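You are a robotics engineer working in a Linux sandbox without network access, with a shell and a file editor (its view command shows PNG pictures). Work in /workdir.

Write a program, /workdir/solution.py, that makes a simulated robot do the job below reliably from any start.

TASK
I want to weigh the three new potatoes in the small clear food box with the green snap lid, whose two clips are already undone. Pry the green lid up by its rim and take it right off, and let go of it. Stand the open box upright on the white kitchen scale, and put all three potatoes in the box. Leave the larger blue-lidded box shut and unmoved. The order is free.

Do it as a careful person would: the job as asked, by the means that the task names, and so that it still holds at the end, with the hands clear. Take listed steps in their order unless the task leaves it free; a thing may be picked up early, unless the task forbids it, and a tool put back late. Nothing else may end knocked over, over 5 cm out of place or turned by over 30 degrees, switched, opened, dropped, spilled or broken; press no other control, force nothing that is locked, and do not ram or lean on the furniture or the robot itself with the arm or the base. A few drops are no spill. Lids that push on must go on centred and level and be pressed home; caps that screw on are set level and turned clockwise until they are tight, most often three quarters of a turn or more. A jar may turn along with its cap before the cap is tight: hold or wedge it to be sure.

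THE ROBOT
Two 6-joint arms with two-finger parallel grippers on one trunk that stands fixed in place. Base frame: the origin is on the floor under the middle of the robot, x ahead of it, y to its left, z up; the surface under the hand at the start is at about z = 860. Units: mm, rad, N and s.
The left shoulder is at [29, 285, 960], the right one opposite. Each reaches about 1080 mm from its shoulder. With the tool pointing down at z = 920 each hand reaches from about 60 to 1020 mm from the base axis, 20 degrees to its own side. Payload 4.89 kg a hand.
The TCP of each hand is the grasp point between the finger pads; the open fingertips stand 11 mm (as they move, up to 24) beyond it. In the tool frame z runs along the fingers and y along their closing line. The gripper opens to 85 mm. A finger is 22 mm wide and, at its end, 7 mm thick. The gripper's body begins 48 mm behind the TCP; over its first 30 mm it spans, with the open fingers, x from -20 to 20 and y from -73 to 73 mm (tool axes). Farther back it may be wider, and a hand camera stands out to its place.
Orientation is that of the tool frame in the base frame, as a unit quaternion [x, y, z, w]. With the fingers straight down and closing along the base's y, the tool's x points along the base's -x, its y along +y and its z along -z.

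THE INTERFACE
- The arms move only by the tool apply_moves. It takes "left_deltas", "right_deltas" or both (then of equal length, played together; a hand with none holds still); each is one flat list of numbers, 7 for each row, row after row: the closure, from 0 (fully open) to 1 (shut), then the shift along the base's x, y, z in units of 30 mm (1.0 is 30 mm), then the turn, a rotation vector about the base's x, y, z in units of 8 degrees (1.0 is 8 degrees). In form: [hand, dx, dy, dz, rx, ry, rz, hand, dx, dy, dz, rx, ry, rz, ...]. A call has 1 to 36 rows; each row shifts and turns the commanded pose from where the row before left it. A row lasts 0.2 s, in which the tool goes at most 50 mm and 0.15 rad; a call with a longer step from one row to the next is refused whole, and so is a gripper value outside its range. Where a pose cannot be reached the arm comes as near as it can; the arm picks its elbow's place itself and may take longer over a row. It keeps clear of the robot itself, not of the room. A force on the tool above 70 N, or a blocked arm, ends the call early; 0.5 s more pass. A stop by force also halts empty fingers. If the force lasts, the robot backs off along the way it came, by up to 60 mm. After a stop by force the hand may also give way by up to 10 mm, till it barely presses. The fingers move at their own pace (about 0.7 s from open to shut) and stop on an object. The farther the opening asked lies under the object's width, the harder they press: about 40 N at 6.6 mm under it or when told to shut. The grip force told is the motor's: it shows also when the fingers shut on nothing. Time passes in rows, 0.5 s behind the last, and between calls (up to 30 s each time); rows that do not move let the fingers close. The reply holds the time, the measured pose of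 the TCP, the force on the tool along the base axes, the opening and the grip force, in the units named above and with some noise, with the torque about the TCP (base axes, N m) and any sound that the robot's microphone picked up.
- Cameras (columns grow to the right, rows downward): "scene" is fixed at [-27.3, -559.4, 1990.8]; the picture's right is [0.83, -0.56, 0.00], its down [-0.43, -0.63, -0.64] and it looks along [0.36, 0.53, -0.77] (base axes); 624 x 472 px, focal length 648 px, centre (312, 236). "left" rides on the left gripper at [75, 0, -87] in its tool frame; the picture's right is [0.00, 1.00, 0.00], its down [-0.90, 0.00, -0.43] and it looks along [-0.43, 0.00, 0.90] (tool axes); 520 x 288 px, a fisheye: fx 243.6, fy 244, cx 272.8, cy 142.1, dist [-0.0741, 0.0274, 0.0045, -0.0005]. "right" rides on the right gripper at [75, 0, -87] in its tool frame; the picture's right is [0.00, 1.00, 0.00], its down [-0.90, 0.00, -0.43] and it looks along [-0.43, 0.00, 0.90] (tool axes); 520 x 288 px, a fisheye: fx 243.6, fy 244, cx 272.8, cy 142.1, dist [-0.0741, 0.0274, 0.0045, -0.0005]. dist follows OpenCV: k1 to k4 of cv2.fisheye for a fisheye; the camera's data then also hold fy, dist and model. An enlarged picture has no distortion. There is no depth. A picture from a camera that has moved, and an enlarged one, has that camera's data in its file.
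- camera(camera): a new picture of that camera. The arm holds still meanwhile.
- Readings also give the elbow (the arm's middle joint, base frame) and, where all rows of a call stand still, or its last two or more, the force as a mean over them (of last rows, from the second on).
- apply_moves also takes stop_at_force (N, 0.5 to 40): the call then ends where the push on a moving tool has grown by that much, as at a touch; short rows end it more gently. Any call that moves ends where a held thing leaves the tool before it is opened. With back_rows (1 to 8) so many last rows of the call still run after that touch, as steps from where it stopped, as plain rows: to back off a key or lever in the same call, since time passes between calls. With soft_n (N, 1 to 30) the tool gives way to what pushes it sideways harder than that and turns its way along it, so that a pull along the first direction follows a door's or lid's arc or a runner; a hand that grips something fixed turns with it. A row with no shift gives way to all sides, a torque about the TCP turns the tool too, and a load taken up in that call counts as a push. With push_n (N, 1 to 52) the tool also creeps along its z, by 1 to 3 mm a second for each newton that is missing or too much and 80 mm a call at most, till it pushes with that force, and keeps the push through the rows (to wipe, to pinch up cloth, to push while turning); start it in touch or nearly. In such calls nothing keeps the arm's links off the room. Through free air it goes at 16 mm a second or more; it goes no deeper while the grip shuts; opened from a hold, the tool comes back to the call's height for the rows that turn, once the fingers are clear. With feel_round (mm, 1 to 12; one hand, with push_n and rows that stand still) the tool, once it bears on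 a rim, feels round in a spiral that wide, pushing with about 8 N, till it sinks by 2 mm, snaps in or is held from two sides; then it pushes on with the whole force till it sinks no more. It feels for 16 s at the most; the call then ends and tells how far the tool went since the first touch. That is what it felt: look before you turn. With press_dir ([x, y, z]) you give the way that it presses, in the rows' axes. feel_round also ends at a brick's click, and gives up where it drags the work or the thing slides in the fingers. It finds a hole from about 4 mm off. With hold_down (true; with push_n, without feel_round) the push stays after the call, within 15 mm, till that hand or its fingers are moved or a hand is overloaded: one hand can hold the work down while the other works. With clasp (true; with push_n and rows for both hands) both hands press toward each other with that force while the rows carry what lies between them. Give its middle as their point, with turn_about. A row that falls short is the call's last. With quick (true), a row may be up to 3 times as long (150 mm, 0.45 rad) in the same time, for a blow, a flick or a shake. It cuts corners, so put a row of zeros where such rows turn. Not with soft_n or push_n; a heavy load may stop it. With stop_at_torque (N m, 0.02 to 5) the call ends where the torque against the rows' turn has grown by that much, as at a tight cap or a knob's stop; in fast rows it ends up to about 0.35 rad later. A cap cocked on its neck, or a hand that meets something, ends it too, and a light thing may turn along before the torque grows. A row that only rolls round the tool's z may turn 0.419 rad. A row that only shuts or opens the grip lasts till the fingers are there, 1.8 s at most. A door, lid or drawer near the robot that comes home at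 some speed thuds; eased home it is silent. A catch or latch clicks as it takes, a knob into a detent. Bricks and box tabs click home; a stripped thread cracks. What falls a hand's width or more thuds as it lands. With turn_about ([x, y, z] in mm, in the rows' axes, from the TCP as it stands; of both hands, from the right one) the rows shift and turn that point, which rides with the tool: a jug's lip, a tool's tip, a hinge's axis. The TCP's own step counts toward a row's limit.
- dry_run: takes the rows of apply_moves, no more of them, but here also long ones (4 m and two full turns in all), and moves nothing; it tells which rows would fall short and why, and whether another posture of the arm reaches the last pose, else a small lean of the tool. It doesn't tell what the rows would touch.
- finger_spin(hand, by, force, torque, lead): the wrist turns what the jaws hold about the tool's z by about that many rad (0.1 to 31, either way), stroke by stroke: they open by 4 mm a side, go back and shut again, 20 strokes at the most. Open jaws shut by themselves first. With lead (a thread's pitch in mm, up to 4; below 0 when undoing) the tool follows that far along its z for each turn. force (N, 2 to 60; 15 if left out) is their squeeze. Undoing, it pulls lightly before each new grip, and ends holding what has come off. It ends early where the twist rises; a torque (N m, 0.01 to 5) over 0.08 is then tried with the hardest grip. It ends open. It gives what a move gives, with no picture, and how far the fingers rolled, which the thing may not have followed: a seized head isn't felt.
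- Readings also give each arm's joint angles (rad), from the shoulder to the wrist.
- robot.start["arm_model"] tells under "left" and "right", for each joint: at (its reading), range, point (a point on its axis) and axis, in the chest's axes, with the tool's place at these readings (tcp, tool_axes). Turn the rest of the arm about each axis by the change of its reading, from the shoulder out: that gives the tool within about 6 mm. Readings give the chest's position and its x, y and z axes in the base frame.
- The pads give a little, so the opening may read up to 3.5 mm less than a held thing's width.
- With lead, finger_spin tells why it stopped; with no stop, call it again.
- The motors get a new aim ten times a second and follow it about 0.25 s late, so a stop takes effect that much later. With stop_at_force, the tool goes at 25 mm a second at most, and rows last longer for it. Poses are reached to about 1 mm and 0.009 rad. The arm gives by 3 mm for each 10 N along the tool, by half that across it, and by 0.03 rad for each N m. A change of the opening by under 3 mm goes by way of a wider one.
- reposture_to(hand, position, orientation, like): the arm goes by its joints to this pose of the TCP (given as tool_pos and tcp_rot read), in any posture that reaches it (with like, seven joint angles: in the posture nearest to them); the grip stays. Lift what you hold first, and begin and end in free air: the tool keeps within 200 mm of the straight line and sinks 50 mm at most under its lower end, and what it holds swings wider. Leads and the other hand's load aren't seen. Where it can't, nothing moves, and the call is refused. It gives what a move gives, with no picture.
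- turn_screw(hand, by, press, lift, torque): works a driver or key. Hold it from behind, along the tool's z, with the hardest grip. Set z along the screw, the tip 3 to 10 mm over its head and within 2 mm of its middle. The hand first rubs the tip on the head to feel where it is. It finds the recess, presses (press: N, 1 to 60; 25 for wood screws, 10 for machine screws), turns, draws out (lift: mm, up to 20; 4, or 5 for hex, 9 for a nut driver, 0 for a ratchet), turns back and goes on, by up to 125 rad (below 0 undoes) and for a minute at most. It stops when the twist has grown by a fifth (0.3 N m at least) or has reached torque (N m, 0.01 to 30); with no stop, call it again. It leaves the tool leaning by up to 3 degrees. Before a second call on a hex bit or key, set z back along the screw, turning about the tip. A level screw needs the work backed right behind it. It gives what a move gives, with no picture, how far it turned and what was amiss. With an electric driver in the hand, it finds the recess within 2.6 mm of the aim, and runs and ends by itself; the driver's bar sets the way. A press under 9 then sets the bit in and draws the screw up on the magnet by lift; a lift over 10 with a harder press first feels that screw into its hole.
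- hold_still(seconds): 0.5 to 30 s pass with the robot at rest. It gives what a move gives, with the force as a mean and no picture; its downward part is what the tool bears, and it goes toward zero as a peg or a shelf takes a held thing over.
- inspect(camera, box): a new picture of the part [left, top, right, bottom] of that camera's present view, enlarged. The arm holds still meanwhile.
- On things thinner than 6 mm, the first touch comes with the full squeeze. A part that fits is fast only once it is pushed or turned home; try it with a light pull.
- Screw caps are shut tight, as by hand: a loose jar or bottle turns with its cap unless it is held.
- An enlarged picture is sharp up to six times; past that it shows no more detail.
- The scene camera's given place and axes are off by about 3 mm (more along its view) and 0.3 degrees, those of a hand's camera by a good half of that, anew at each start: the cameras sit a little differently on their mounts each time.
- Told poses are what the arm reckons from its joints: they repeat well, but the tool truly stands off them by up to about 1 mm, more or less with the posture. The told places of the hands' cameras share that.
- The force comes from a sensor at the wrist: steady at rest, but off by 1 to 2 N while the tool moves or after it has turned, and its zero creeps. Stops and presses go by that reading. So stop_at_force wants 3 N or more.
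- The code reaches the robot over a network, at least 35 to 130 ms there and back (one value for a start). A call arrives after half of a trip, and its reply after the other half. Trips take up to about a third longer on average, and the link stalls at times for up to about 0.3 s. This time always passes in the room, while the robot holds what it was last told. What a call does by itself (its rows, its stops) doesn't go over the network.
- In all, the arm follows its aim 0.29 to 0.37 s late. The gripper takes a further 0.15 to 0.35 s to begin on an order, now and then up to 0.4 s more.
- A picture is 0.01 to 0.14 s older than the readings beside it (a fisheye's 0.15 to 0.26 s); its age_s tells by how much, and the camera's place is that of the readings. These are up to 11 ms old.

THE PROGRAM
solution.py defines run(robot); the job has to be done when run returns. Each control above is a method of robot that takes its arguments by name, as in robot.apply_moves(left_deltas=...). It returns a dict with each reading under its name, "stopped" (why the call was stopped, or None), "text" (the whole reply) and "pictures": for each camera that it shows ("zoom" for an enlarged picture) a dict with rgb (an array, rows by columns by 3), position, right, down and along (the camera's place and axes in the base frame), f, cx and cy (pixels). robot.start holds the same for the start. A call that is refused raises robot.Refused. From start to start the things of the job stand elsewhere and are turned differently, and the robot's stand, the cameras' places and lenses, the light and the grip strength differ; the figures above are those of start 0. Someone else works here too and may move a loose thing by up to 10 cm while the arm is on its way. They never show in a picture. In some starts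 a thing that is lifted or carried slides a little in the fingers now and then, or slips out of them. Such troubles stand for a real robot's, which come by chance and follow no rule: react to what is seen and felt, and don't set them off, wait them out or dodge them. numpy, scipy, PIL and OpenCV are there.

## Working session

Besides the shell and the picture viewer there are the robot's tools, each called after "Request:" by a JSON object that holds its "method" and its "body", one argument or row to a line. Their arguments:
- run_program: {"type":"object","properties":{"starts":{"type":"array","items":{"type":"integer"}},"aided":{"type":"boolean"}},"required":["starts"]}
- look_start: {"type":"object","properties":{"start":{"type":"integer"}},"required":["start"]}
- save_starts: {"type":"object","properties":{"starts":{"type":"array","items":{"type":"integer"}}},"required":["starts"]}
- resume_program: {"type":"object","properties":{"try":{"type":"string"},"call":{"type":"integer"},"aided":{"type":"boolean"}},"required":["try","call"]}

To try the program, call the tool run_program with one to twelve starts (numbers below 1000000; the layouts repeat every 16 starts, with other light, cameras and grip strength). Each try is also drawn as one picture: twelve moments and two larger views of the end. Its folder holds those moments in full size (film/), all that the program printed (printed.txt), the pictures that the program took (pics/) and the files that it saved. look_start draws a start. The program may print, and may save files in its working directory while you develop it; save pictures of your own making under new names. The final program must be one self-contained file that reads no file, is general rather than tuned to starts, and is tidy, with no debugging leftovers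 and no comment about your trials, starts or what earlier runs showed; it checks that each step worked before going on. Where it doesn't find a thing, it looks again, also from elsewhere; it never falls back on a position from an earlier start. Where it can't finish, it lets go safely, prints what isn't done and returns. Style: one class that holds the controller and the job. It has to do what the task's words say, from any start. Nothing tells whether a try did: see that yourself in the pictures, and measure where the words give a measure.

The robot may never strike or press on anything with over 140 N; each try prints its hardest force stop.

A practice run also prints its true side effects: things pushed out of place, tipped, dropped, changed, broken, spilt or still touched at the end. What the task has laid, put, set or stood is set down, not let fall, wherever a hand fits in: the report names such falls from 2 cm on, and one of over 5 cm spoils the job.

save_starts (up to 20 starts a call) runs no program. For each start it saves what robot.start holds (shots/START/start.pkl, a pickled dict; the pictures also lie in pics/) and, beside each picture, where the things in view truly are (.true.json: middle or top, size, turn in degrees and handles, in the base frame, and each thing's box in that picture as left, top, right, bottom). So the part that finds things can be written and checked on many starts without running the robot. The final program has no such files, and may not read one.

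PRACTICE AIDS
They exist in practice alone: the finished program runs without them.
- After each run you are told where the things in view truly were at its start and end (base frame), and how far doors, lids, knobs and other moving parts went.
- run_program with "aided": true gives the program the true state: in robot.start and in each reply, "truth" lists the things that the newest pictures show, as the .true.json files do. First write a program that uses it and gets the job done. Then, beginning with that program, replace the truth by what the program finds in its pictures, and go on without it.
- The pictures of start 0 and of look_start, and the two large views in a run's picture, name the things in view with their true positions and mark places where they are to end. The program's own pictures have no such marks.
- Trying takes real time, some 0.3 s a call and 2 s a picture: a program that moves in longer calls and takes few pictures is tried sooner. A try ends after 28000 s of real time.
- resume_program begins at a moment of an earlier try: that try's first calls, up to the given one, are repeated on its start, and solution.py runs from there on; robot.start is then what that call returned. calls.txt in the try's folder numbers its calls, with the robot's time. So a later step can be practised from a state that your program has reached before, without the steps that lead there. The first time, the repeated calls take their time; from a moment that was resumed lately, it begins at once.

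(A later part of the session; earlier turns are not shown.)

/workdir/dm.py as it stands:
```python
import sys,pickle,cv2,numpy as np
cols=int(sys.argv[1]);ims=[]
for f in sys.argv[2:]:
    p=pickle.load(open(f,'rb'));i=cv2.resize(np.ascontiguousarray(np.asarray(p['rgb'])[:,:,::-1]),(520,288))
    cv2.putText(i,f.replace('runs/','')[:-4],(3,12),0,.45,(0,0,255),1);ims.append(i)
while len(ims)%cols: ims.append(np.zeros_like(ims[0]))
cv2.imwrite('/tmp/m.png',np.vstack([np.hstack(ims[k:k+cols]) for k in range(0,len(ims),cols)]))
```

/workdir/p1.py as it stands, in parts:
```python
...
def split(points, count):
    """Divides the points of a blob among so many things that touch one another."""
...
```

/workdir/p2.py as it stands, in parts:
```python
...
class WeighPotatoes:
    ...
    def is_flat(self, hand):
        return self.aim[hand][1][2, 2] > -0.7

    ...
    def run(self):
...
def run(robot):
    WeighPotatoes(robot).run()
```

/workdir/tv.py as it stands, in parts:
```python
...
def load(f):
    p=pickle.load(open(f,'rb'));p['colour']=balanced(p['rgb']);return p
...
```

Request:
{"method": "run_program", "body": {
  "starts": [49,34,40,41,42,43]
}}

```text
start 49: the program ran to its end; ended at 251 s after 131 calls; force stops 0; side effects: none; picture: runs/038_start49/film.png
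truly, at the start (base frame, mm): food box middle [411.0, -178.0, 954.0], turned 173.0 degrees; kitchen scale pan top [588.0, 45.0, 878.0], turned -90.0 degrees; new potato middle [252.0, -100.0, 877.0], turned -18.0 degrees; new potato middle [294.0, 227.0, 877.0], turned 71.0 degrees; new potato middle [292.0, -3.0, 876.0], turned -159.0 degrees; lid middle [411.0, -178.0, 983.0], turned 173.0 degrees; green-lidded food box clip middle [313.0, -166.0, 989.0], turned to 100.0 degrees (shut 0.0, open 100.0); green-lidded food box clip middle [508.0, -190.0, 989.0], turned to 99.9 degrees (shut 0.0, open 100.0); lid middle [402.0, -200.0, 919.0], turned 180.0 degrees; sandwich box clip middle [307.0, -199.0, 912.0], turned to 0.0 degrees (shut 0.0, open 100.0); measuring jug middle [535.0, -395.0, 932.0], turned -90.0 degrees; sandwich box clip middle [497.0, -200.0, 912.0], turned to 0.0 degrees (shut 0.0, open 100.0); sandwich box middle [402.0, -200.0, 890.0], turned 180.0 degrees; toaster browning dial middle [601.0, -260.0, 898.0], turned to 100.0 degrees (shut 0.0, open 250.0); toaster lever middle [711.0, -230.0, 986.0], slid to -0.0 (shut 0.0, open 76.0); kitchen scale tare button middle [484.0, -10.0, 879.0], slid to -0.0 (shut 0.0, open 2.0)
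truly, at the end (base frame, mm): food box middle [590.0, 42.0, 908.0], turned 180.0 degrees; kitchen scale pan top [588.0, 45.0, 878.0], turned -90.0 degrees; new potato middle [593.0, 42.0, 899.0], turned -86.0 degrees; food box top [590.0, 42.0, 882.0], turned 180.0 degrees; new potato middle [546.0, 38.0, 899.0], turned -83.0 degrees; new potato middle [638.0, 39.0, 898.0], turned 86.0 degrees; lid middle [341.0, 82.0, 868.0], turned 135.0 degrees; green-lidded food box clip middle [272.0, 152.0, 874.0], turned to 99.6 degrees (shut 0.0, open 100.0); green-lidded food box clip middle [410.0, 12.0, 874.0], turned to 99.5 degrees (shut 0.0, open 100.0); kitchen scale tare button middle [484.0, -10.0, 879.0], slid to -0.0 (shut 0.0, open 2.0); sandwich box clip middle [308.0, -199.0, 912.0], turned to 0.0 degrees (shut 0.0, open 100.0); lid middle [403.0, -200.0, 919.0], turned 180.0 degrees; measuring jug middle [535.0, -395.0, 932.0], turned -90.0 degrees; small plate middle [547.0, -600.0, 876.0], turned -160.0 degrees; sandwich box middle [403.0, -200.0, 890.0], turned 180.0 degrees; small plate middle [548.0, -600.0, 870.0], turned 180.0 degrees
truly, parts that move: green-lidded food box clip turns from 0 (shut) to 100 (open) degrees: 100 at the start, 100 to 100 on the way, 100 at the end; green-lidded food box clip turns from 0 (shut) to 100 (open) degrees: 99.9 at the start, 99.9 to 99.9 on the way, 99.9 at the end; sandwich box clip turns from 0 (shut) to 100 (open) degrees: 0 at the start, 0 to 0 on the way, 0 at the end; sandwich box clip turns from 0 (shut) to 100 (open) degrees: 0 at the start, 0 to 0 on the way, 0 at the end; toaster browning dial turns from 0 (shut) to 250 (open) degrees: 100 at the start, 100 to 100 on the way, 100 at the end; toaster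 lever slides from 0 (shut) to 76 (open) mm: -0 at the start, -0 to -0 on the way, -0 at the end; kitchen scale tare button slides from 0 (shut) to 2 (open) mm: -0 at the start, -0 to -0 on the way, -0 at the end; tea drawer slides from 0 (shut) to 420 (open) mm: 0 at the start, 0 to 0 on the way, 0 at the end
Done: the lid is off, and the box stands on the scale with the three potatoes in it.

start 34: the program ran to its end; ended at 252 s after 132 calls; force stops 0; side effects: none; picture: runs/038_start34/film.png
truly, at the start (base frame, mm): food box middle [450.0, -200.0, 954.0], turned 180.0 degrees; kitchen scale pan top [638.0, 45.0, 878.0], turned -90.0 degrees; new potato middle [275.0, 83.0, 877.0], turned -151.0 degrees; new potato middle [274.0, 226.0, 877.0], turned -45.0 degrees; new potato middle [430.0, 156.0, 876.0], turned -151.0 degrees; green-lidded food box clip middle [548.0, -200.0, 989.0], turned to 100.0 degrees (shut 0.0, open 100.0); lid middle [450.0, -200.0, 983.0], turned 180.0 degrees; green-lidded food box clip middle [352.0, -200.0, 989.0], turned to 100.0 degrees (shut 0.0, open 100.0); lid middle [450.0, -200.0, 919.0], turned 180.0 degrees; sandwich box clip middle [545.0, -200.0, 912.0], turned to 0.0 degrees (shut 0.0, open 100.0); measuring jug middle [585.0, -395.0, 932.0], turned -90.0 degrees; sandwich box clip middle [355.0, -200.0, 912.0], turned to 0.0 degrees (shut 0.0, open 100.0); sandwich box middle [450.0, -200.0, 890.0], turned 180.0 degrees; toaster lever middle [761.0, -230.0, 986.0], slid to -0.0 (shut 0.0, open 76.0); toaster browning dial middle [651.0, -260.0, 898.0], turned to 100.0 degrees (shut 0.0, open 250.0); toaster cancel button middle [655.0, -200.0, 898.0], slid to -0.0 (shut 0.0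, open 2.0)
truly, at the end (base frame, mm): food box middle [636.0, 43.0, 908.0], turned -180.0 degrees; kitchen scale pan top [638.0, 45.0, 878.0], turned -90.0 degrees; new potato middle [595.0, 39.0, 899.0], turned 91.0 degrees; food box top [636.0, 43.0, 882.0], turned -180.0 degrees; new potato middle [640.0, 51.0, 899.0], turned -68.0 degrees; new potato middle [677.0, 41.0, 898.0], turned 81.0 degrees; kitchen scale tare button middle [534.0, -10.0, 879.0], slid to -0.0 (shut 0.0, open 2.0); sandwich box clip middle [355.0, -200.0, 912.0], turned to 0.0 degrees (shut 0.0, open 100.0); lid middle [450.0, -200.0, 919.0], turned 180.0 degrees; green-lidded food box clip middle [482.0, 247.0, 874.0], turned to 99.6 degrees (shut 0.0, open 100.0); measuring jug middle [585.0, -395.0, 932.0], turned -90.0 degrees; lid middle [397.0, 296.0, 868.0], turned 150.0 degrees; sandwich box middle [450.0, -200.0, 890.0], turned 180.0 degrees; kitchen scale middle [620.0, 45.0, 869.0], turned -90.0 degrees; small plate middle [597.0, -600.0, 876.0], turned -160.0 degrees; green-lidded food box clip middle [312.0, 345.0, 874.0], turned to 99.6 degrees (shut 0.0, open 100.0)
truly, parts that move: green-lidded food box clip turns from 0 (shut) to 100 (open) degrees: 100 at the start, 100 to 100 on the way, 100 at the end; green-lidded food box clip turns from 0 (shut) to 100 (open) degrees: 100 at the start, 100 to 100 on the way, 100 at the end; sandwich box clip turns from 0 (shut) to 100 (open) degrees: 0 at the start, 0 to 0 on the way, 0 at the end; sandwich box clip turns from 0 (shut) to 100 (open) degrees: 0 at the start, 0 to 0 on the way, 0 at the end; toaster lever slides from 0 (shut) to 76 (open) mm: -0 at the start, -0 to -0 on the way, -0 at the end; toaster browning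 dial turns from 0 (shut) to 250 (open) degrees: 100 at the start, 100 to 100 on the way, 100 at the end; toaster cancel button slides from 0 (shut) to 2 (open) mm: -0 at the start, -0 to -0 on the way, -0 at the end; kitchen scale tare button slides from 0 (shut) to 2 (open) mm: -0 at the start, -0 to -0 on the way, -0 at the end
Done: the lid is off, and the box stands on the scale with the three potatoes in it.

start 40: the program ran to its end; ended at 264 s after 132 calls; force stops 0; side effects: none; picture: runs/038_start40/film.png
truly, at the start (base frame, mm): food box middle [400.0, -100.0, 954.0], turned -180.0 degrees; kitchen scale pan top [588.0, 145.0, 878.0], turned -90.0 degrees; new potato middle [242.0, -27.0, 877.0], turned 144.0 degrees; new potato middle [236.0, 165.0, 877.0], turned -40.0 degrees; new potato middle [383.0, 230.0, 876.0], turned -103.0 degrees; green-lidded food box clip middle [302.0, -100.0, 989.0], turned to 100.0 degrees (shut 0.0, open 100.0); lid middle [400.0, -100.0, 983.0], turned -180.0 degrees; green-lidded food box clip middle [498.0, -100.0, 989.0], turned to 100.0 degrees (shut 0.0, open 100.0); lid middle [400.0, -100.0, 919.0], turned -180.0 degrees; sandwich box clip middle [305.0, -100.0, 912.0], turned to 0.0 degrees (shut 0.0, open 100.0); kitchen scale tare button middle [484.0, 90.0, 879.0], slid to -0.0 (shut 0.0, open 2.0); sandwich box clip middle [495.0, -100.0, 912.0], turned to 0.0 degrees (shut 0.0, open 100.0); sandwich box middle [400.0, -100.0, 890.0], turned -180.0 degrees; measuring jug middle [535.0, -295.0, 932.0], turned -90.0 degrees
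truly, at the end (base frame, mm): food box middle [594.0, 146.0, 908.0], turned 180.0 degrees; kitchen scale pan top [588.0, 145.0, 878.0], turned -90.0 degrees; new potato middle [594.0, 143.0, 899.0], turned 100.0 degrees; food box top [594.0, 146.0, 882.0], turned 180.0 degrees; new potato middle [550.0, 145.0, 899.0], turned -84.0 degrees; new potato middle [641.0, 143.0, 898.0], turned 85.0 degrees; kitchen scale tare button middle [484.0, 90.0, 879.0], slid to -0.0 (shut 0.0, open 2.0); sandwich box clip middle [305.0, -100.0, 912.0], turned to 0.0 degrees (shut 0.0, open 100.0); lid middle [400.0, -100.0, 919.0], turned 180.0 degrees; green-lidded food box clip middle [455.0, 294.0, 874.0], turned to 99.6 degrees (shut 0.0, open 100.0); lid middle [385.0, 363.0, 868.0], turned 135.0 degrees; small plate middle [547.0, -500.0, 876.0], turned -160.0 degrees; sandwich box middle [400.0, -100.0, 890.0], turned 180.0 degrees; small plate middle [548.0, -500.0, 870.0], turned 180.0 degrees; kitchen scale middle [570.0, 145.0, 869.0], turned -90.0 degrees; sandwich box clip middle [495.0, -100.0, 912.0], turned to 0.0 degrees (shut 0.0, open 100.0)
truly, parts that move: green-lidded food box clip turns from 0 (shut) to 100 (open) degrees: 100 at the start, 100 to 100 on the way, 100 at the end; green-lidded food box clip turns from 0 (shut) to 100 (open) degrees: 100 at the start, 100 to 100 on the way, 100 at the end; sandwich box clip turns from 0 (shut) to 100 (open) degrees: 0 at the start, 0 to 0 on the way, 0 at the end; kitchen scale tare button slides from 0 (shut) to 2 (open) mm: -0 at the start, -0 to -0 on the way, -0 at the end; sandwich box clip turns from 0 (shut) to 100 (open) degrees: 0 at the start, 0 to 0 on the way, 0 at the end; toaster browning dial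 turns from 0 (shut) to 250 (open) degrees: 100 at the start, 100 to 100 on the way, 100 at the end; toaster lever slides from 0 (shut) to 76 (open) mm: -0 at the start, -0 to -0 on the way, -0 at the end; tea drawer slides from 0 (shut) to 420 (open) mm: 0 at the start, 0 to 0 on the way, 0 at the end
Done: the lid is off, and the box stands on the scale with the three potatoes in it.

start 41: the program ran to its end; ended at 254 s after 132 calls; force stops 0; side effects: none; picture: runs/038_start41/film.png
truly, at the start (base frame, mm): food box middle [500.0, -200.0, 954.0], turned 180.0 degrees; kitchen scale pan top [688.0, 45.0, 878.0], turned -90.0 degrees; new potato middle [472.0, -64.0, 877.0], turned 135.0 degrees; new potato middle [401.0, 296.0, 877.0], turned -163.0 degrees; new potato middle [343.0, 198.0, 876.0], turned -5.0 degrees; lid middle [500.0, -200.0, 983.0], turned 180.0 degrees; green-lidded food box clip middle [402.0, -200.0, 989.0], turned to 100.0 degrees (shut 0.0, open 100.0); green-lidded food box clip middle [598.0, -200.0, 989.0], turned to 100.0 degrees (shut 0.0, open 100.0); lid middle [500.0, -200.0, 919.0], turned 180.0 degrees; sandwich box clip middle [405.0, -200.0, 912.0], turned to 0.0 degrees (shut 0.0, open 100.0); sandwich box clip middle [595.0, -200.0, 912.0], turned to 0.0 degrees (shut 0.0, open 100.0); measuring jug middle [635.0, -395.0, 932.0], turned -90.0 degrees; sandwich box middle [500.0, -200.0, 890.0], turned 180.0 degrees; toaster browning dial middle [701.0, -260.0, 898.0], turned to 100.0 degrees (shut 0.0, open 250.0); toaster lever middle [811.0, -230.0, 986.0], slid to -0.0 (shut 0.0, open 76.0); kitchen scale tare button middle [584.0, -10.0, 879.0], slid to -0.0 (shut 0.0, open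 2.0)
truly, at the end (base frame, mm): food box middle [692.0, 44.0, 908.0], turned 179.0 degrees; kitchen scale pan top [688.0, 45.0, 878.0], turned -90.0 degrees; new potato middle [736.0, 40.0, 899.0], turned 113.0 degrees; food box top [692.0, 44.0, 882.0], turned 179.0 degrees; new potato middle [692.0, 38.0, 899.0], turned 104.0 degrees; new potato middle [647.0, 45.0, 898.0], turned -96.0 degrees; lid middle [431.0, 69.0, 868.0], turned 150.0 degrees; green-lidded food box clip middle [346.0, 118.0, 874.0], turned to 99.6 degrees (shut 0.0, open 100.0); green-lidded food box clip middle [516.0, 20.0, 874.0], turned to 99.6 degrees (shut 0.0, open 100.0); kitchen scale tare button middle [584.0, -10.0, 879.0], slid to -0.0 (shut 0.0, open 2.0); sandwich box clip middle [405.0, -200.0, 912.0], turned to 0.0 degrees (shut 0.0, open 100.0); lid middle [500.0, -200.0, 919.0], turned 180.0 degrees; sandwich box middle [500.0, -200.0, 890.0], turned 180.0 degrees; kitchen scale middle [670.0, 45.0, 869.0], turned -90.0 degrees; sandwich box clip middle [595.0, -200.0, 912.0], turned to 0.0 degrees (shut 0.0, open 100.0); measuring jug middle [635.0, -395.0, 932.0], turned -90.0 degrees
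truly, parts that move: green-lidded food box clip turns from 0 (shut) to 100 (open) degrees: 100 at the start, 99.9 to 100 on the way, 99.9 at the end; green-lidded food box clip turns from 0 (shut) to 100 (open) degrees: 100 at the start, 99.9 to 100 on the way, 99.9 at the end; sandwich box clip turns from 0 (shut) to 100 (open) degrees: 0 at the start, 0 to 0 on the way, 0 at the end; sandwich box clip turns from 0 (shut) to 100 (open) degrees: 0 at the start, 0 to 0 on the way, 0 at the end; toaster browning dial turns from 0 (shut) to 250 (open) degrees: 100 at the start, 100 to 100 on the way, 100 at the end; toaster lever slides from 0 (shut) to 76 (open) mm: -0 at the start, -0 to -0 on the way, -0 at the end; kitchen scale tare button slides from 0 (shut) to 2 (open) mm: -0 at the start, -0 to -0 on the way, -0 at the end; tea drawer slides from 0 (shut) to 420 (open) mm: 0 at the start, 0 to 0 on the way, 0 at the end
Done: the lid is off, and the box stands on the scale with the three potatoes in it.

start 42: the program ran to its end; ended at 266 s after 133 calls; force stops 0; side effects: none; picture: runs/038_start42/film.png
truly, at the start (base frame, mm): food box middle [500.0, -150.0, 954.0], turned 180.0 degrees; kitchen scale pan top [688.0, 95.0, 878.0], turned -90.0 degrees; new potato middle [362.0, -73.0, 877.0], turned -169.0 degrees; food box top [500.0, -150.0, 928.0], turned 180.0 degrees; new potato middle [393.0, 218.0, 877.0], turned -146.0 degrees; new potato middle [509.0, 74.0, 876.0], turned -83.0 degrees; green-lidded food box clip middle [402.0, -150.0, 989.0], turned to 100.0 degrees (shut 0.0, open 100.0); lid middle [500.0, -150.0, 983.0], turned 180.0 degrees; green-lidded food box clip middle [598.0, -150.0, 989.0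], turned to 100.0 degrees (shut 0.0, open 100.0); lid middle [500.0, -150.0, 919.0], turned 180.0 degrees; sandwich box clip middle [405.0, -150.0, 912.0], turned to 0.0 degrees (shut 0.0, open 100.0); kitchen scale tare button middle [584.0, 40.0, 879.0], slid to -0.0 (shut 0.0, open 2.0); sandwich box middle [500.0, -150.0, 890.0], turned 180.0 degrees; sandwich box clip middle [595.0, -150.0, 912.0], turned to 0.0 degrees (shut 0.0, open 100.0); kitchen scale middle [670.0, 95.0, 869.0], turned -90.0 degrees; measuring jug middle [635.0, -345.0, 932.0], turned -90.0 degrees
truly, at the end (base frame, mm): food box middle [686.0, 94.0, 908.0], turned 180.0 degrees; kitchen scale pan top [688.0, 95.0, 878.0], turned -90.0 degrees; new potato middle [682.0, 93.0, 899.0], turned 99.0 degrees; food box top [686.0, 94.0, 882.0], turned 180.0 degrees; new potato middle [642.0, 95.0, 899.0], turned 99.0 degrees; new potato middle [728.0, 92.0, 898.0], turned -99.0 degrees; kitchen scale tare button middle [584.0, 40.0, 879.0], slid to -0.0 (shut 0.0, open 2.0); sandwich box clip middle [405.0, -150.0, 912.0], turned to 0.0 degrees (shut 0.0, open 100.0); lid middle [500.0, -150.0, 919.0], turned 180.0 degrees; green-lidded food box clip middle [543.0, 268.0, 874.0], turned to 99.5 degrees (shut 0.0, open 100.0); lid middle [458.0, 317.0, 868.0], turned 150.0 degrees; sandwich box middle [500.0, -150.0, 890.0], turned 180.0 degrees; green-lidded food box clip middle [373.0, 366.0, 874.0], turned to 99.5 degrees (shut 0.0, open 100.0); kitchen scale middle [670.0, 95.0, 869.0], turned -90.0 degrees; sandwich box clip middle [595.0, -150.0, 912.0], turned to 0.0 degrees (shut 0.0, open 100.0); measuring jug middle [635.0, -345.0, 932.0], turned -90.0 degrees
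truly, parts that move: green-lidded food box clip turns from 0 (shut) to 100 (open) degrees: 100 at the start, 100 to 100 on the way, 100 at the end; green-lidded food box clip turns from 0 (shut) to 100 (open) degrees: 100 at the start, 100 to 100 on the way, 100 at the end; sandwich box clip turns from 0 (shut) to 100 (open) degrees: 0 at the start, 0 to 0 on the way, 0 at the end; kitchen scale tare button slides from 0 (shut) to 2 (open) mm: -0 at the start, -0 to -0 on the way, -0 at the end; sandwich box clip turns from 0 (shut) to 100 (open) degrees: 0 at the start, 0 to 0 on the way, 0 at the end; toaster browning dial turns from 0 (shut) to 250 (open) degrees: 100 at the start, 100 to 100 on the way, 100 at the end; tea drawer slides from 0 (shut) to 420 (open) mm: 0 at the start, 0 to 0 on the way, 0 at the end; green-lidded food box clip turns from 0 (shut) to 100 (open) degrees: 100 at the start, 99.9 to 100 on the way, 99.9 at the end
Done: the lid is off, and the box stands on the scale with the three potatoes in it.

start 43: the program ran to its end; ended at 256 s after 132 calls; force stops 0; side effects: none; picture: runs/038_start43/film.png
truly, at the start (base frame, mm): food box middle [400.0, -150.0, 954.0], turned 180.0 degrees; kitchen scale pan top [588.0, 95.0, 878.0], turned -90.0 degrees; new potato middle [389.0, 175.0, 877.0], turned -31.0 degrees; food box top [400.0, -150.0, 928.0], turned 180.0 degrees; new potato middle [283.0, 346.0, 877.0], turned 65.0 degrees; new potato middle [301.0, 47.0, 876.0], turned -21.0 degrees; lid middle [400.0, -150.0, 983.0], turned 180.0 degrees; green-lidded food box clip middle [302.0, -150.0, 989.0], turned to 100.0 degrees (shut 0.0, open 100.0); green-lidded food box clip middle [498.0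, -150.0, 989.0], turned to 100.0 degrees (shut 0.0, open 100.0); slice of bread middle [580.0, 316.0, 873.0]; bread plate middle [580.0, 315.0, 870.0], turned 180.0 degrees; kitchen scale middle [570.0, 95.0, 869.0], turned -90.0 degrees; kitchen scale tare button middle [484.0, 40.0, 879.0], slid to -0.0 (shut 0.0, open 2.0); lid middle [400.0, -150.0, 919.0], turned 180.0 degrees; rice jar lid middle [735.0, -25.0, 1002.0], turned 180.0 degrees; sandwich box clip middle [305.0, -150.0, 912.0], turned to 0.0 degrees (shut 0.0, open 100.0)
truly, at the end (base frame, mm): food box middle [582.0, 96.0, 908.0], turned -179.0 degrees; kitchen scale pan top [588.0, 95.0, 878.0], turned -90.0 degrees; new potato middle [627.0, 94.0, 899.0], turned -122.0 degrees; food box top [582.0, 96.0, 882.0], turned -179.0 degrees; new potato middle [590.0, 103.0, 899.0], turned -103.0 degrees; new potato middle [544.0, 98.0, 898.0], turned -153.0 degrees; green-lidded food box clip middle [360.0, 94.0, 874.0], turned to 99.6 degrees (shut 0.0, open 100.0); lid middle [291.0, 163.0, 868.0], turned 135.0 degrees; green-lidded food box clip middle [222.0, 232.0, 874.0], turned to 99.6 degrees (shut 0.0, open 100.0); kitchen scale tare button middle [484.0, 40.0, 879.0], slid to -0.0 (shut 0.0, open 2.0); sandwich box clip middle [305.0, -150.0, 912.0], turned to 0.0 degrees (shut 0.0, open 100.0); lid middle [400.0, -150.0, 919.0], turned 180.0 degrees; measuring jug middle [535.0, -345.0, 932.0], turned -90.0 degrees; small plate middle [547.0, -550.0, 876.0], turned -160.0 degrees; sandwich box middle [400.0, -150.0, 890.0], turned 180.0 degrees; small plate middle [548.0, -550.0, 870.0], turned 180.0 degrees
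truly, parts that move: green-lidded food box clip turns from 0 (shut) to 100 (open) degrees: 100 at the start, 100 to 100 on the way, 100 at the end; green-lidded food box clip turns from 0 (shut) to 100 (open) degrees: 100 at the start, 100 to 100 on the way, 100 at the end; kitchen scale tare button slides from 0 (shut) to 2 (open) mm: -0 at the start, -0 to -0 on the way, -0 at the end; sandwich box clip turns from 0 (shut) to 100 (open) degrees: 0 at the start, 0 to 0 on the way, 0 at the end; sandwich box clip turns from 0 (shut) to 100 (open) degrees: 0 at the start, 0 to 0 on the way, 0 at the end; sandwich box clip turns from 0 (shut) to 100 (open) degrees: 0 at the start, 0 to 0 on the way, 0 at the end; toaster browning dial turns from 0 (shut) to 250 (open) degrees: 100 at the start, 100 to 100 on the way, 100 at the end; tea drawer slides from 0 (shut) to 420 (open) mm: 0 at the start, 0 to 0 on the way, 0 at the end
Done: the lid is off, and the box stands on the scale with the three potatoes in it.
```

```bash
cd /workdir && python - <<'EOF'
import pickle,glob
for n in sorted(int(x.split('/')[1]) for x in glob.glob('shots/*')):
    s=pickle.load(open(f'shots/{n}/start.pkl','rb'));print(n,n%16,s['left_tool_pos'],end=' | ')
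EOF
sed -n '26,48p' runs/038_start40/calls.txt | tr '\n' ';'; grep -E "take_lid_off|swing|lay_lid|centre_on|fit_lid" runs/038_start40/log.txt | tail -18 | cut -c1-90
```

```text
0 0 [430.4, 198.7, 1236.5] | 1 1 [385.1, 47.7, 1281.4] | 2 2 [362.6, 137.7, 1296.7] | 3 3 [483.4, 283.7, 1251.6] | 4 4 [503.0, 245.0, 1211.8] | 5 5 [426.3, 207.7, 1239.2] | 6 6 [553.6, 269.5, 1203.7] | 7 7 [432.9, 193.9, 1253.5] | 8 8 [503.0, 247.0, 1205.6] | 9 9 [377.5, 89.3, 1276.2] | 10 10 [367.6, 125.6, 1294.8] | 11 11 [421.7, 216.9, 1283.2] | 12 12 [365.0, 131.5, 1268.1] | 13 13 [367.3, 124.4, 1294.0] | 14 14 [370.6, 116.5, 1296.1] | 15 15 [485.2, 281.9, 1232.6] | 26 40.4 s apply_moves;27 42.0 s apply_moves;28 42.9 s apply_moves;29 44.6 s apply_moves;30 45.9 s apply_moves;31 47.6 s apply_moves;32 49.3 s apply_moves;33 51.0 s reposture_to;34 54.0 s apply_moves;35 54.1 s camera;36 56.2 s apply_moves;37 58.3 s apply_moves;38 60.0 s apply_moves;39 61.1 s apply_moves;40 62.9 s apply_moves;41 64.6 s apply_moves;42 65.7 s apply_moves;43 67.6 s apply_moves;44 69.1 s apply_moves;45 74.7 s reposture_to;46 78.0 s apply_moves;47 81.2 s apply_moves;48 81.2 s camera;27 take_lid_off mv l 448,95,1129 F 1.1,0.7,-0.7 w 85.2 RF -0.9,0.3,0.4   
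30 take_lid_off repo l 413,-7.6,1094 F 2.0,0.8,-1.9 w 85.2 RF 0.2,-0.6,-0.3   
32 take_lid_off mv l 412,-9.2,991 F 1.9,0.2,-1.6 w 31.6 RF -0.2,-0.3,-0.5   
48 take_lid_off mv l 413,-14.8,1000 F 2.2,0.6,-2.0 w 16.8 RF 0.3,-0.6,0.2   
49 take_lid_off mv l 442,-15.1,1054 F 1.9,0.4,-2.8 w 16.8 RF 0.2,-0.5,0.2   
51 swing_left_round repo l 452,85,1054 F 2.1,-0.5,-2.2 w 16.8 RF 0.3,-1.0,0.3   
54 lay_lid_down mv l 441,402,1022 F 2.7,-1.1,-1.9 w 16.8 RF 0.0,-0.7,0.3   
  look 7 lay_lid_down
56 lay_lid_down mv l 439,400,930 F 2.7,-1.3,-1.6 w 16.8 RF 0.4,-0.6,-0.2   
58 lay_lid_down mv l 439,400,911 F -0.1,0.2,-0.7 w 17.2 RF 0.4,-0.6,-0.3  and): the force 
60 lay_lid_down mv l 439,399,911 F 0.0,0.3,-0.3 w 26.0 RF -0.1,-0.5,0.0   
61 lay_lid_down mv l 440,400,903 F -0.4,-0.2,0.3 w 26.0 RF -0.3,-0.5,0.1   
63 lay_lid_down mv l 452,413,903 F -0.4,-0.2,0.0 w 25.6 RF 0.1,-0.7,0.2   
65 lay_lid_down mv l 453,414,1099 F -1.0,-0.2,0.4 w 25.6 RF 0.1,-0.7,0.1   
81 centre_on_lid mv l 367,359,1130 F -2.1,2.1,1.5 w 25.6    
  look 8 centre_on_lid
     fit_lid ([389,362,860,-45] 0.97)
     fit_lid ([388,359,878,-45] 0.88)
```

```bash
cd /workdir && cat > xf.py <<'EOF'
STARTS=[[430.4,198.7,1236.5],[385.1,47.7,1281.4],[362.6,137.7,1296.7],[483.4,283.7,1251.6],[503.0,245.0,1211.8],[426.3,207.7,1239.2],[553.6,269.5,1203.7],[432.9,193.9,1253.5],[503.0,247.0,1205.6],[377.5,89.3,1276.2],[367.6,125.6,1294.8],[421.7,216.9,1283.2],[365.0,131.5,1268.1],[367.3,124.4,1294.0],[370.6,116.5,1296.1],[485.2,281.9,1232.6]]
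def experiment(job):
    import pickle
    real=job.robot;n=int(np.argmin(np.linalg.norm(np.array(STARTS)-real.start['left_tool_pos'],axis=1)))
    plan=dict(zip(('lid','box','potato'),PLANS[n%len(PLANS)]));print('faults',plan)
    class R:
        gone=0
        def __getattr__(s,k): return getattr(real,k)
        def apply_moves(s,**k):
            w=job.reading['left_grip_width']
            if 'left_deltas' not in k: return real.apply_moves(**k)
            rows=np.reshape(k['left_deltas'],(-1,7))
            if rows[0,0]<1 or job.reading['left_grip_force']<10: s.gone=0;return real.apply_moves(**k)
            kind='lid' if job.is_flat('left') else 'box' if 3<w<10 else 'potato' if w>30 else None
            c=s.gone+np.cumsum(np.linalg.norm(rows[:,1:4],axis=1)*30);s.gone=c[-1]
            if not plan.get(kind) or c[-1]<plan[kind]: return real.apply_moves(**k)
            i=int(np.argmax(c>=plan.pop(kind)))
            real.apply_moves(left_deltas=rows[:i+1].ravel().tolist())
            real.apply_moves(left_deltas=[1-(w+(14 if kind!='potato' else 8))/85,0,0,0,0,0,0])
            r=dict(real.apply_moves(left_deltas=[1,0,0,0,0,0,0]));r['stopped']='fault: '+kind+' left the tool'
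            pickle.dump(real.inspect(camera='scene',box=[60,150,460,420])['pictures']['zoom'],open(f'x_{kind}.pkl','wb'))
            return r
    job.robot=R();job.run()
EOF
(cat p1.py p2.py dev.py xf.py; echo "PLANS=[(35,30,100),(100,100,200),(130,260,30),(220,330,280)]") > solution.py
```

```text
(no output)
```

Request:
{"method": "run_program", "body": {
  "starts": [44,45,46,47]
}}

```text
start 44: the program ran to its end; ended at 371 s after 208 calls; force stops 0; side effects: food box was dropped, not set down; food box was let fall 9 cm into its place; picture: runs/039_start44/film.png
truly, at the start (base frame, mm): food box middle [500.0, -150.0, 954.0], turned 180.0 degrees; kitchen scale pan top [688.0, 95.0, 878.0], turned -90.0 degrees; new potato middle [481.0, 28.0, 877.0], turned 97.0 degrees; food box top [500.0, -150.0, 928.0], turned 180.0 degrees; new potato middle [343.0, -78.0, 877.0], turned 127.0 degrees; new potato middle [478.0, 276.0, 876.0], turned -56.0 degrees; lid middle [500.0, -150.0, 983.0], turned 180.0 degrees; green-lidded food box clip middle [402.0, -150.0, 989.0], turned to 100.0 degrees (shut 0.0, open 100.0); green-lidded food box clip middle [598.0, -150.0, 989.0], turned to 100.0 degrees (shut 0.0, open 100.0); lid middle [500.0, -150.0, 919.0], turned 180.0 degrees; measuring jug middle [635.0, -345.0, 932.0], turned -90.0 degrees; sandwich box clip middle [405.0, -150.0, 912.0], turned to 0.0 degrees (shut 0.0, open 100.0); sandwich box clip middle [595.0, -150.0, 912.0], turned to 0.0 degrees (shut 0.0, open 100.0); sandwich box middle [500.0, -150.0, 890.0], turned 180.0 degrees; toaster browning dial middle [701.0, -210.0, 898.0], turned to 100.0 degrees (shut 0.0, open 250.0); toaster lever middle [811.0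, -180.0, 986.0], slid to -0.0 (shut 0.0, open 76.0)
truly, at the end (base frame, mm): food box middle [673.0, 116.0, 908.0], turned -177.0 degrees; kitchen scale pan top [688.0, 95.0, 878.0], turned -90.0 degrees; new potato middle [485.0, 29.0, 877.0], turned 98.0 degrees; food box top [673.0, 116.0, 882.0], turned -177.0 degrees; new potato middle [725.0, 124.0, 901.0], turned 117.0 degrees; new potato middle [673.0, 113.0, 898.0], turned 139.0 degrees; lid middle [500.0, -150.0, 919.0], turned 180.0 degrees; sandwich box clip middle [405.0, -150.0, 912.0], turned to 0.0 degrees (shut 0.0, open 100.0); sandwich box clip middle [595.0, -150.0, 912.0], turned to 0.0 degrees (shut 0.0, open 100.0); measuring jug middle [635.0, -345.0, 932.0], turned -90.0 degrees; sandwich box middle [500.0, -150.0, 890.0], turned 180.0 degrees; toaster browning dial middle [701.0, -210.0, 898.0], turned to 100.0 degrees (shut 0.0, open 250.0); toaster cancel button middle [705.0, -150.0, 898.0], slid to -0.0 (shut 0.0, open 2.0); toaster lever middle [811.0, -180.0, 986.0], slid to -0.0 (shut 0.0, open 76.0); green-lidded food box clip middle [484.0, 28.0, 895.0], turned to 96.8 degrees (shut 0.0, open 100.0); lid middle [387.0, 24.0, 883.0], turned -177.0 degrees
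truly, parts that move: green-lidded food box clip turns from 0 (shut) to 100 (open) degrees: 100 at the start, 99.9 to 100 on the way, 99.9 at the end; green-lidded food box clip turns from 0 (shut) to 100 (open) degrees: 100 at the start, 99.9 to 100 on the way, 99.9 at the end; sandwich box clip turns from 0 (shut) to 100 (open) degrees: 0 at the start, 0 to 0 on the way, 0 at the end; sandwich box clip turns from 0 (shut) to 100 (open) degrees: 0 at the start, 0 to 0 on the way, 0 at the end; toaster browning dial turns from 0 (shut) to 250 (open) degrees: 100 at the start, 100 to 100 on the way, 100 at the end; toaster lever slides from 0 (shut) to 76 (open) mm: -0 at the start, -0 to -0 on the way, -0 at the end; kitchen scale tare button slides from 0 (shut) to 2 (open) mm: -0 at the start, -0 to -0 on the way, -0 at the end; tea drawer slides from 0 (shut) to 420 (open) mm: 0 at the start, 0 to 0 on the way, 0 at the end
faults {'lid': 220, 'box': 330, 'potato': 280}
Setback: fault: lid left the tool
Setback: fault: box left the tool
Setback: fault: potato left the tool
Setback: the left hand could not reach its goal
Setback: the left hand could not reach its goal
Setback: the left hand could not reach its goal
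Setback: the left hand could not reach its goal
Setback: the left hand could not reach its goal
Not done: putting all three potatoes in the box

start 45: the program ran to its end; ended at 190 s after 111 calls; force stops 0; side effects: food box was dropped, not set down; food box was let fall 8 cm into its place; picture: runs/039_start45/film.png
truly, at the start (base frame, mm): food box middle [500.0, -200.0, 954.0], turned -180.0 degrees; kitchen scale pan top [688.0, 45.0, 878.0], turned -90.0 degrees; new potato middle [443.0, -7.0, 877.0], turned -149.0 degrees; new potato middle [412.0, 193.0, 877.0], turned -37.0 degrees; new potato middle [638.0, -130.0, 876.0], turned -126.0 degrees; green-lidded food box clip middle [402.0, -200.0, 989.0], turned to 100.0 degrees (shut 0.0, open 100.0); lid middle [500.0, -200.0, 983.0], turned -180.0 degrees; green-lidded food box clip middle [598.0, -200.0, 989.0], turned to 100.0 degrees (shut 0.0, open 100.0); lid middle [500.0, -200.0, 919.0], turned -180.0 degrees; sandwich box clip middle [405.0, -200.0, 912.0], turned to 0.0 degrees (shut 0.0, open 100.0); measuring jug middle [635.0, -395.0, 932.0], turned -90.0 degrees; sandwich box clip middle [595.0, -200.0, 912.0], turned to 0.0 degrees (shut 0.0, open 100.0); sandwich box middle [500.0, -200.0, 890.0], turned -180.0 degrees; toaster browning dial middle [702.0, -260.0, 898.0], turned to 100.0 degrees (shut 0.0, open 250.0); kitchen scale tare button middle [584.0, -10.0, 879.0], slid to -0.0 (shut 0.0, open 2.0)
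truly, at the end (base frame, mm): food box middle [542.0, -81.0, 896.0], turned 177.0 degrees; kitchen scale pan top [688.0, 45.0, 878.0], turned -90.0 degrees; new potato middle [439.0, -4.0, 877.0], turned -149.0 degrees; food box top [542.0, -86.0, 870.0], turned 177.0 degrees; new potato middle [412.0, 193.0, 877.0], turned -37.0 degrees; new potato middle [638.0, -130.0, 876.0], turned -126.0 degrees; lid middle [500.0, -201.0, 919.0], turned 180.0 degrees; sandwich box clip middle [595.0, -201.0, 912.0], turned to 0.0 degrees (shut 0.0, open 100.0); sandwich box middle [500.0, -201.0, 890.0], turned 180.0 degrees; sandwich box clip middle [405.0, -201.0, 912.0], turned to 0.0 degrees (shut 0.0, open 100.0); measuring jug middle [635.0, -395.0, 932.0], turned -90.0 degrees; toaster browning dial middle [702.0, -260.0, 898.0], turned to 100.0 degrees (shut 0.0, open 250.0); toaster cancel button middle [705.0, -200.0, 898.0], slid to -0.0 (shut 0.0, open 2.0); toaster lever middle [811.0, -230.0, 986.0], slid to -0.0 (shut 0.0, open 76.0); kitchen scale tare button middle [584.0, -10.0, 879.0], slid to -0.0 (shut 0.0, open 2.0); toaster middle [842.0, -230.0, 955.0], turned -90.0 degrees
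truly, parts that move: green-lidded food box clip turns from 0 (shut) to 100 (open) degrees: 100 at the start, 99.9 to 100 on the way, 99.9 at the end; green-lidded food box clip turns from 0 (shut) to 100 (open) degrees: 100 at the start, 99.9 to 100 on the way, 99.9 at the end; sandwich box clip turns from 0 (shut) to 100 (open) degrees: 0 at the start, 0 to 0 on the way, 0 at the end; sandwich box clip turns from 0 (shut) to 100 (open) degrees: 0 at the start, 0 to 0 on the way, 0 at the end; toaster browning dial turns from 0 (shut) to 250 (open) degrees: 100 at the start, 100 to 100 on the way, 100 at the end; kitchen scale tare button slides from 0 (shut) to 2 (open) mm: -0 at the start, -0 to -0 on the way, -0 at the end; toaster lever slides from 0 (shut) to 76 (open) mm: -0 at the start, -0 to -0 on the way, -0 at the end; tea drawer slides from 0 (shut) to 420 (open) mm: 0 at the start, 0 to 0 on the way, 0 at the end
faults {'lid': 100, 'box': 100, 'potato': 200}
Setback: fault: lid left the tool
Setback: fault: box left the tool
Setback: the left hand could not reach its goal
Setback: the left hand could not reach its goal
Setback: the left hand could not reach its goal
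Setback: the left hand could not reach its goal
Setback: the left hand could not reach its goal
Setback: the left hand could not reach its goal
Not done: standing the box on the scale; putting all three potatoes in the box

start 46: the program ran to its end; ended at 326 s after 178 calls; force stops 0; side effects: none; picture: runs/039_start46/film.png
truly, at the start (base frame, mm): food box middle [500.0, -200.0, 954.0], turned -180.0 degrees; kitchen scale pan top [688.0, 45.0, 878.0], turned -90.0 degrees; new potato middle [374.0, 37.0, 877.0], turned -30.0 degrees; new potato middle [513.0, 162.0, 877.0], turned 71.0 degrees; new potato middle [441.0, 200.0, 876.0], turned -168.0 degrees; lid middle [500.0, -200.0, 983.0], turned -180.0 degrees; green-lidded food box clip middle [402.0, -200.0, 989.0], turned to 100.0 degrees (shut 0.0, open 100.0); green-lidded food box clip middle [598.0, -200.0, 989.0], turned to 100.0 degrees (shut 0.0, open 100.0); lid middle [500.0, -200.0, 919.0], turned -180.0 degrees; sandwich box clip middle [405.0, -200.0, 912.0], turned to 0.0 degrees (shut 0.0, open 100.0); sandwich box clip middle [595.0, -200.0, 912.0], turned to 0.0 degrees (shut 0.0, open 100.0); measuring jug middle [635.0, -395.0, 932.0], turned -90.0 degrees; sandwich box middle [500.0, -200.0, 890.0], turned -180.0 degrees; kitchen scale tare button middle [584.0, -10.0, 879.0], slid to -0.0 (shut 0.0, open 2.0); toaster browning dial middle [702.0, -260.0, 898.0], turned to 100.0 degrees (shut 0.0, open 250.0); kitchen scale middle [670.0, 45.0, 869.0], turned -90.0 degrees
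truly, at the end (base frame, mm): food box middle [686.0, 43.0, 908.0], turned 180.0 degrees; kitchen scale pan top [688.0, 45.0, 878.0], turned -90.0 degrees; new potato middle [689.0, 42.0, 899.0], turned -82.0 degrees; food box top [686.0, 43.0, 882.0], turned 180.0 degrees; new potato middle [640.0, 44.0, 898.0], turned 82.0 degrees; new potato middle [728.0, 44.0, 898.0], turned 85.0 degrees; green-lidded food box clip middle [428.0, 32.0, 866.0], turned to 86.1 degrees (shut 0.0, open 100.0); lid middle [498.0, -36.0, 869.0], turned 136.0 degrees; kitchen scale tare button middle [584.0, -10.0, 879.0], slid to -0.0 (shut 0.0, open 2.0); sandwich box clip middle [405.0, -200.0, 912.0], turned to 0.0 degrees (shut 0.0, open 100.0); lid middle [500.0, -200.0, 919.0], turned 180.0 degrees; green-lidded food box clip middle [568.0, -105.0, 864.0], turned to 98.1 degrees (shut 0.0, open 100.0); sandwich box middle [500.0, -200.0, 890.0], turned 180.0 degrees; kitchen scale middle [670.0, 45.0, 869.0], turned -90.0 degrees; sandwich box clip middle [595.0, -200.0, 912.0], turned to 0.0 degrees (shut 0.0, open 100.0); measuring jug middle [635.0, -395.0, 932.0], turned -90.0 degrees
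truly, parts that move: green-lidded food box clip turns from 0 (shut) to 100 (open) degrees: 100 at the start, 99.9 to 100 on the way, 99.9 at the end; green-lidded food box clip turns from 0 (shut) to 100 (open) degrees: 100 at the start, 99.9 to 100 on the way, 99.9 at the end; sandwich box clip turns from 0 (shut) to 100 (open) degrees: 0 at the start, 0 to 0 on the way, 0 at the end; sandwich box clip turns from 0 (shut) to 100 (open) degrees: 0 at the start, 0 to 0 on the way, 0 at the end; kitchen scale tare button slides from 0 (shut) to 2 (open) mm: -0 at the start, -0 to -0 on the way, -0 at the end; toaster browning dial turns from 0 (shut) to 250 (open) degrees: 100 at the start, 100 to 100 on the way, 100 at the end; toaster lever slides from 0 (shut) to 76 (open) mm: -0 at the start, -0 to -0 on the way, -0 at the end; tea drawer slides from 0 (shut) to 420 (open) mm: 0 at the start, 0 to 0 on the way, 0 at the end
faults {'lid': 35, 'box': 30, 'potato': 100}
Setback: fault: lid left the tool
Setback: stopped in row 1 (left hand): the held thing left the tool; the commanded pose is now the measured one
Setback: fault: box left the tool
Setback: fault: potato left the tool
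Done: the lid is off, and the box stands on the scale with the three potatoes in it.

start 47: the program ran to its end; ended at 361 s after 182 calls; force stops 0; side effects: none; picture: runs/039_start47/film.png
truly, at the start (base frame, mm): food box middle [400.0, -150.0, 954.0], turned -180.0 degrees; kitchen scale pan top [588.0, 95.0, 878.0], turned -90.0 degrees; new potato middle [234.0, 120.0, 877.0], turned -77.0 degrees; food box top [400.0, -150.0, 928.0], turned -180.0 degrees; new potato middle [350.0, 335.0, 877.0], turned -103.0 degrees; new potato middle [372.0, 200.0, 876.0], turned 96.0 degrees; green-lidded food box clip middle [498.0, -150.0, 989.0], turned to 100.0 degrees (shut 0.0, open 100.0); lid middle [400.0, -150.0, 983.0], turned -180.0 degrees; green-lidded food box clip middle [302.0, -150.0, 989.0], turned to 100.0 degrees (shut 0.0, open 100.0); lid middle [400.0, -150.0, 919.0], turned -180.0 degrees; sandwich box clip middle [495.0, -150.0, 912.0], turned to 0.0 degrees (shut 0.0, open 100.0); sandwich box clip middle [305.0, -150.0, 912.0], turned to 0.0 degrees (shut 0.0, open 100.0); sandwich box middle [400.0, -150.0, 890.0], turned -180.0 degrees; toaster lever middle [711.0, -180.0, 986.0], slid to -0.0 (shut 0.0, open 76.0); measuring jug middle [535.0, -345.0, 932.0], turned -90.0 degrees; toaster browning dial middle [602.0, -210.0, 898.0], turned to 100.0 degrees (shut 0.0, open 250.0)
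truly, at the end (base frame, mm): food box middle [587.0, 96.0, 908.0], turned -179.0 degrees; kitchen scale pan top [588.0, 95.0, 878.0], turned -90.0 degrees; new potato middle [590.0, 92.0, 899.0], turned -90.0 degrees; food box top [587.0, 96.0, 882.0], turned -179.0 degrees; new potato middle [629.0, 98.0, 899.0], turned 101.0 degrees; new potato middle [547.0, 95.0, 898.0], turned -93.0 degrees; kitchen scale tare button middle [484.0, 40.0, 879.0], slid to -0.0 (shut 0.0, open 2.0); sandwich box clip middle [305.0, -150.0, 912.0], turned to 0.0 degrees (shut 0.0, open 100.0); lid middle [400.0, -150.0, 919.0], turned 180.0 degrees; measuring jug middle [535.0, -345.0, 932.0], turned -90.0 degrees; small plate middle [547.0, -550.0, 876.0], turned -160.0 degrees; small plate middle [548.0, -550.0, 870.0], turned 180.0 degrees; sandwich box middle [400.0, -150.0, 890.0], turned 180.0 degrees; kitchen scale middle [570.0, 95.0, 869.0], turned -90.0 degrees; sandwich box clip middle [495.0, -150.0, 912.0], turned to 0.0 degrees (shut 0.0, open 100.0)
truly, parts that move: green-lidded food box clip turns from 0 (shut) to 100 (open) degrees: 100 at the start, 100 to 100 on the way, 100 at the end; green-lidded food box clip turns from 0 (shut) to 100 (open) degrees: 100 at the start, 100 to 100 on the way, 100 at the end; sandwich box clip turns from 0 (shut) to 100 (open) degrees: 0 at the start, 0 to 0 on the way, 0 at the end; sandwich box clip turns from 0 (shut) to 100 (open) degrees: 0 at the start, 0 to 0 on the way, 0 at the end; toaster lever slides from 0 (shut) to 76 (open) mm: -0 at the start, -0 to -0 on the way, -0 at the end; toaster browning dial turns from 0 (shut) to 250 (open) degrees: 100 at the start, 100 to 100 on the way, 100 at the end; kitchen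 scale tare button slides from 0 (shut) to 2 (open) mm: -0 at the start, -0 to -0 on the way, -0 at the end; tea drawer slides from 0 (shut) to 420 (open) mm: 0 at the start, 0 to 0 on the way, 0 at the end
faults {'lid': 35, 'box': 30, 'potato': 100}
Setback: fault: lid left the tool
Setback: fault: box left the tool
Setback: fault: potato left the tool
Done: the lid is off, and the box stands on the scale with the three potatoes in it.
```

```bash
cd /workdir && python dm.py 3 runs/039_*/x_*.pkl
```

```text
(no output)
```

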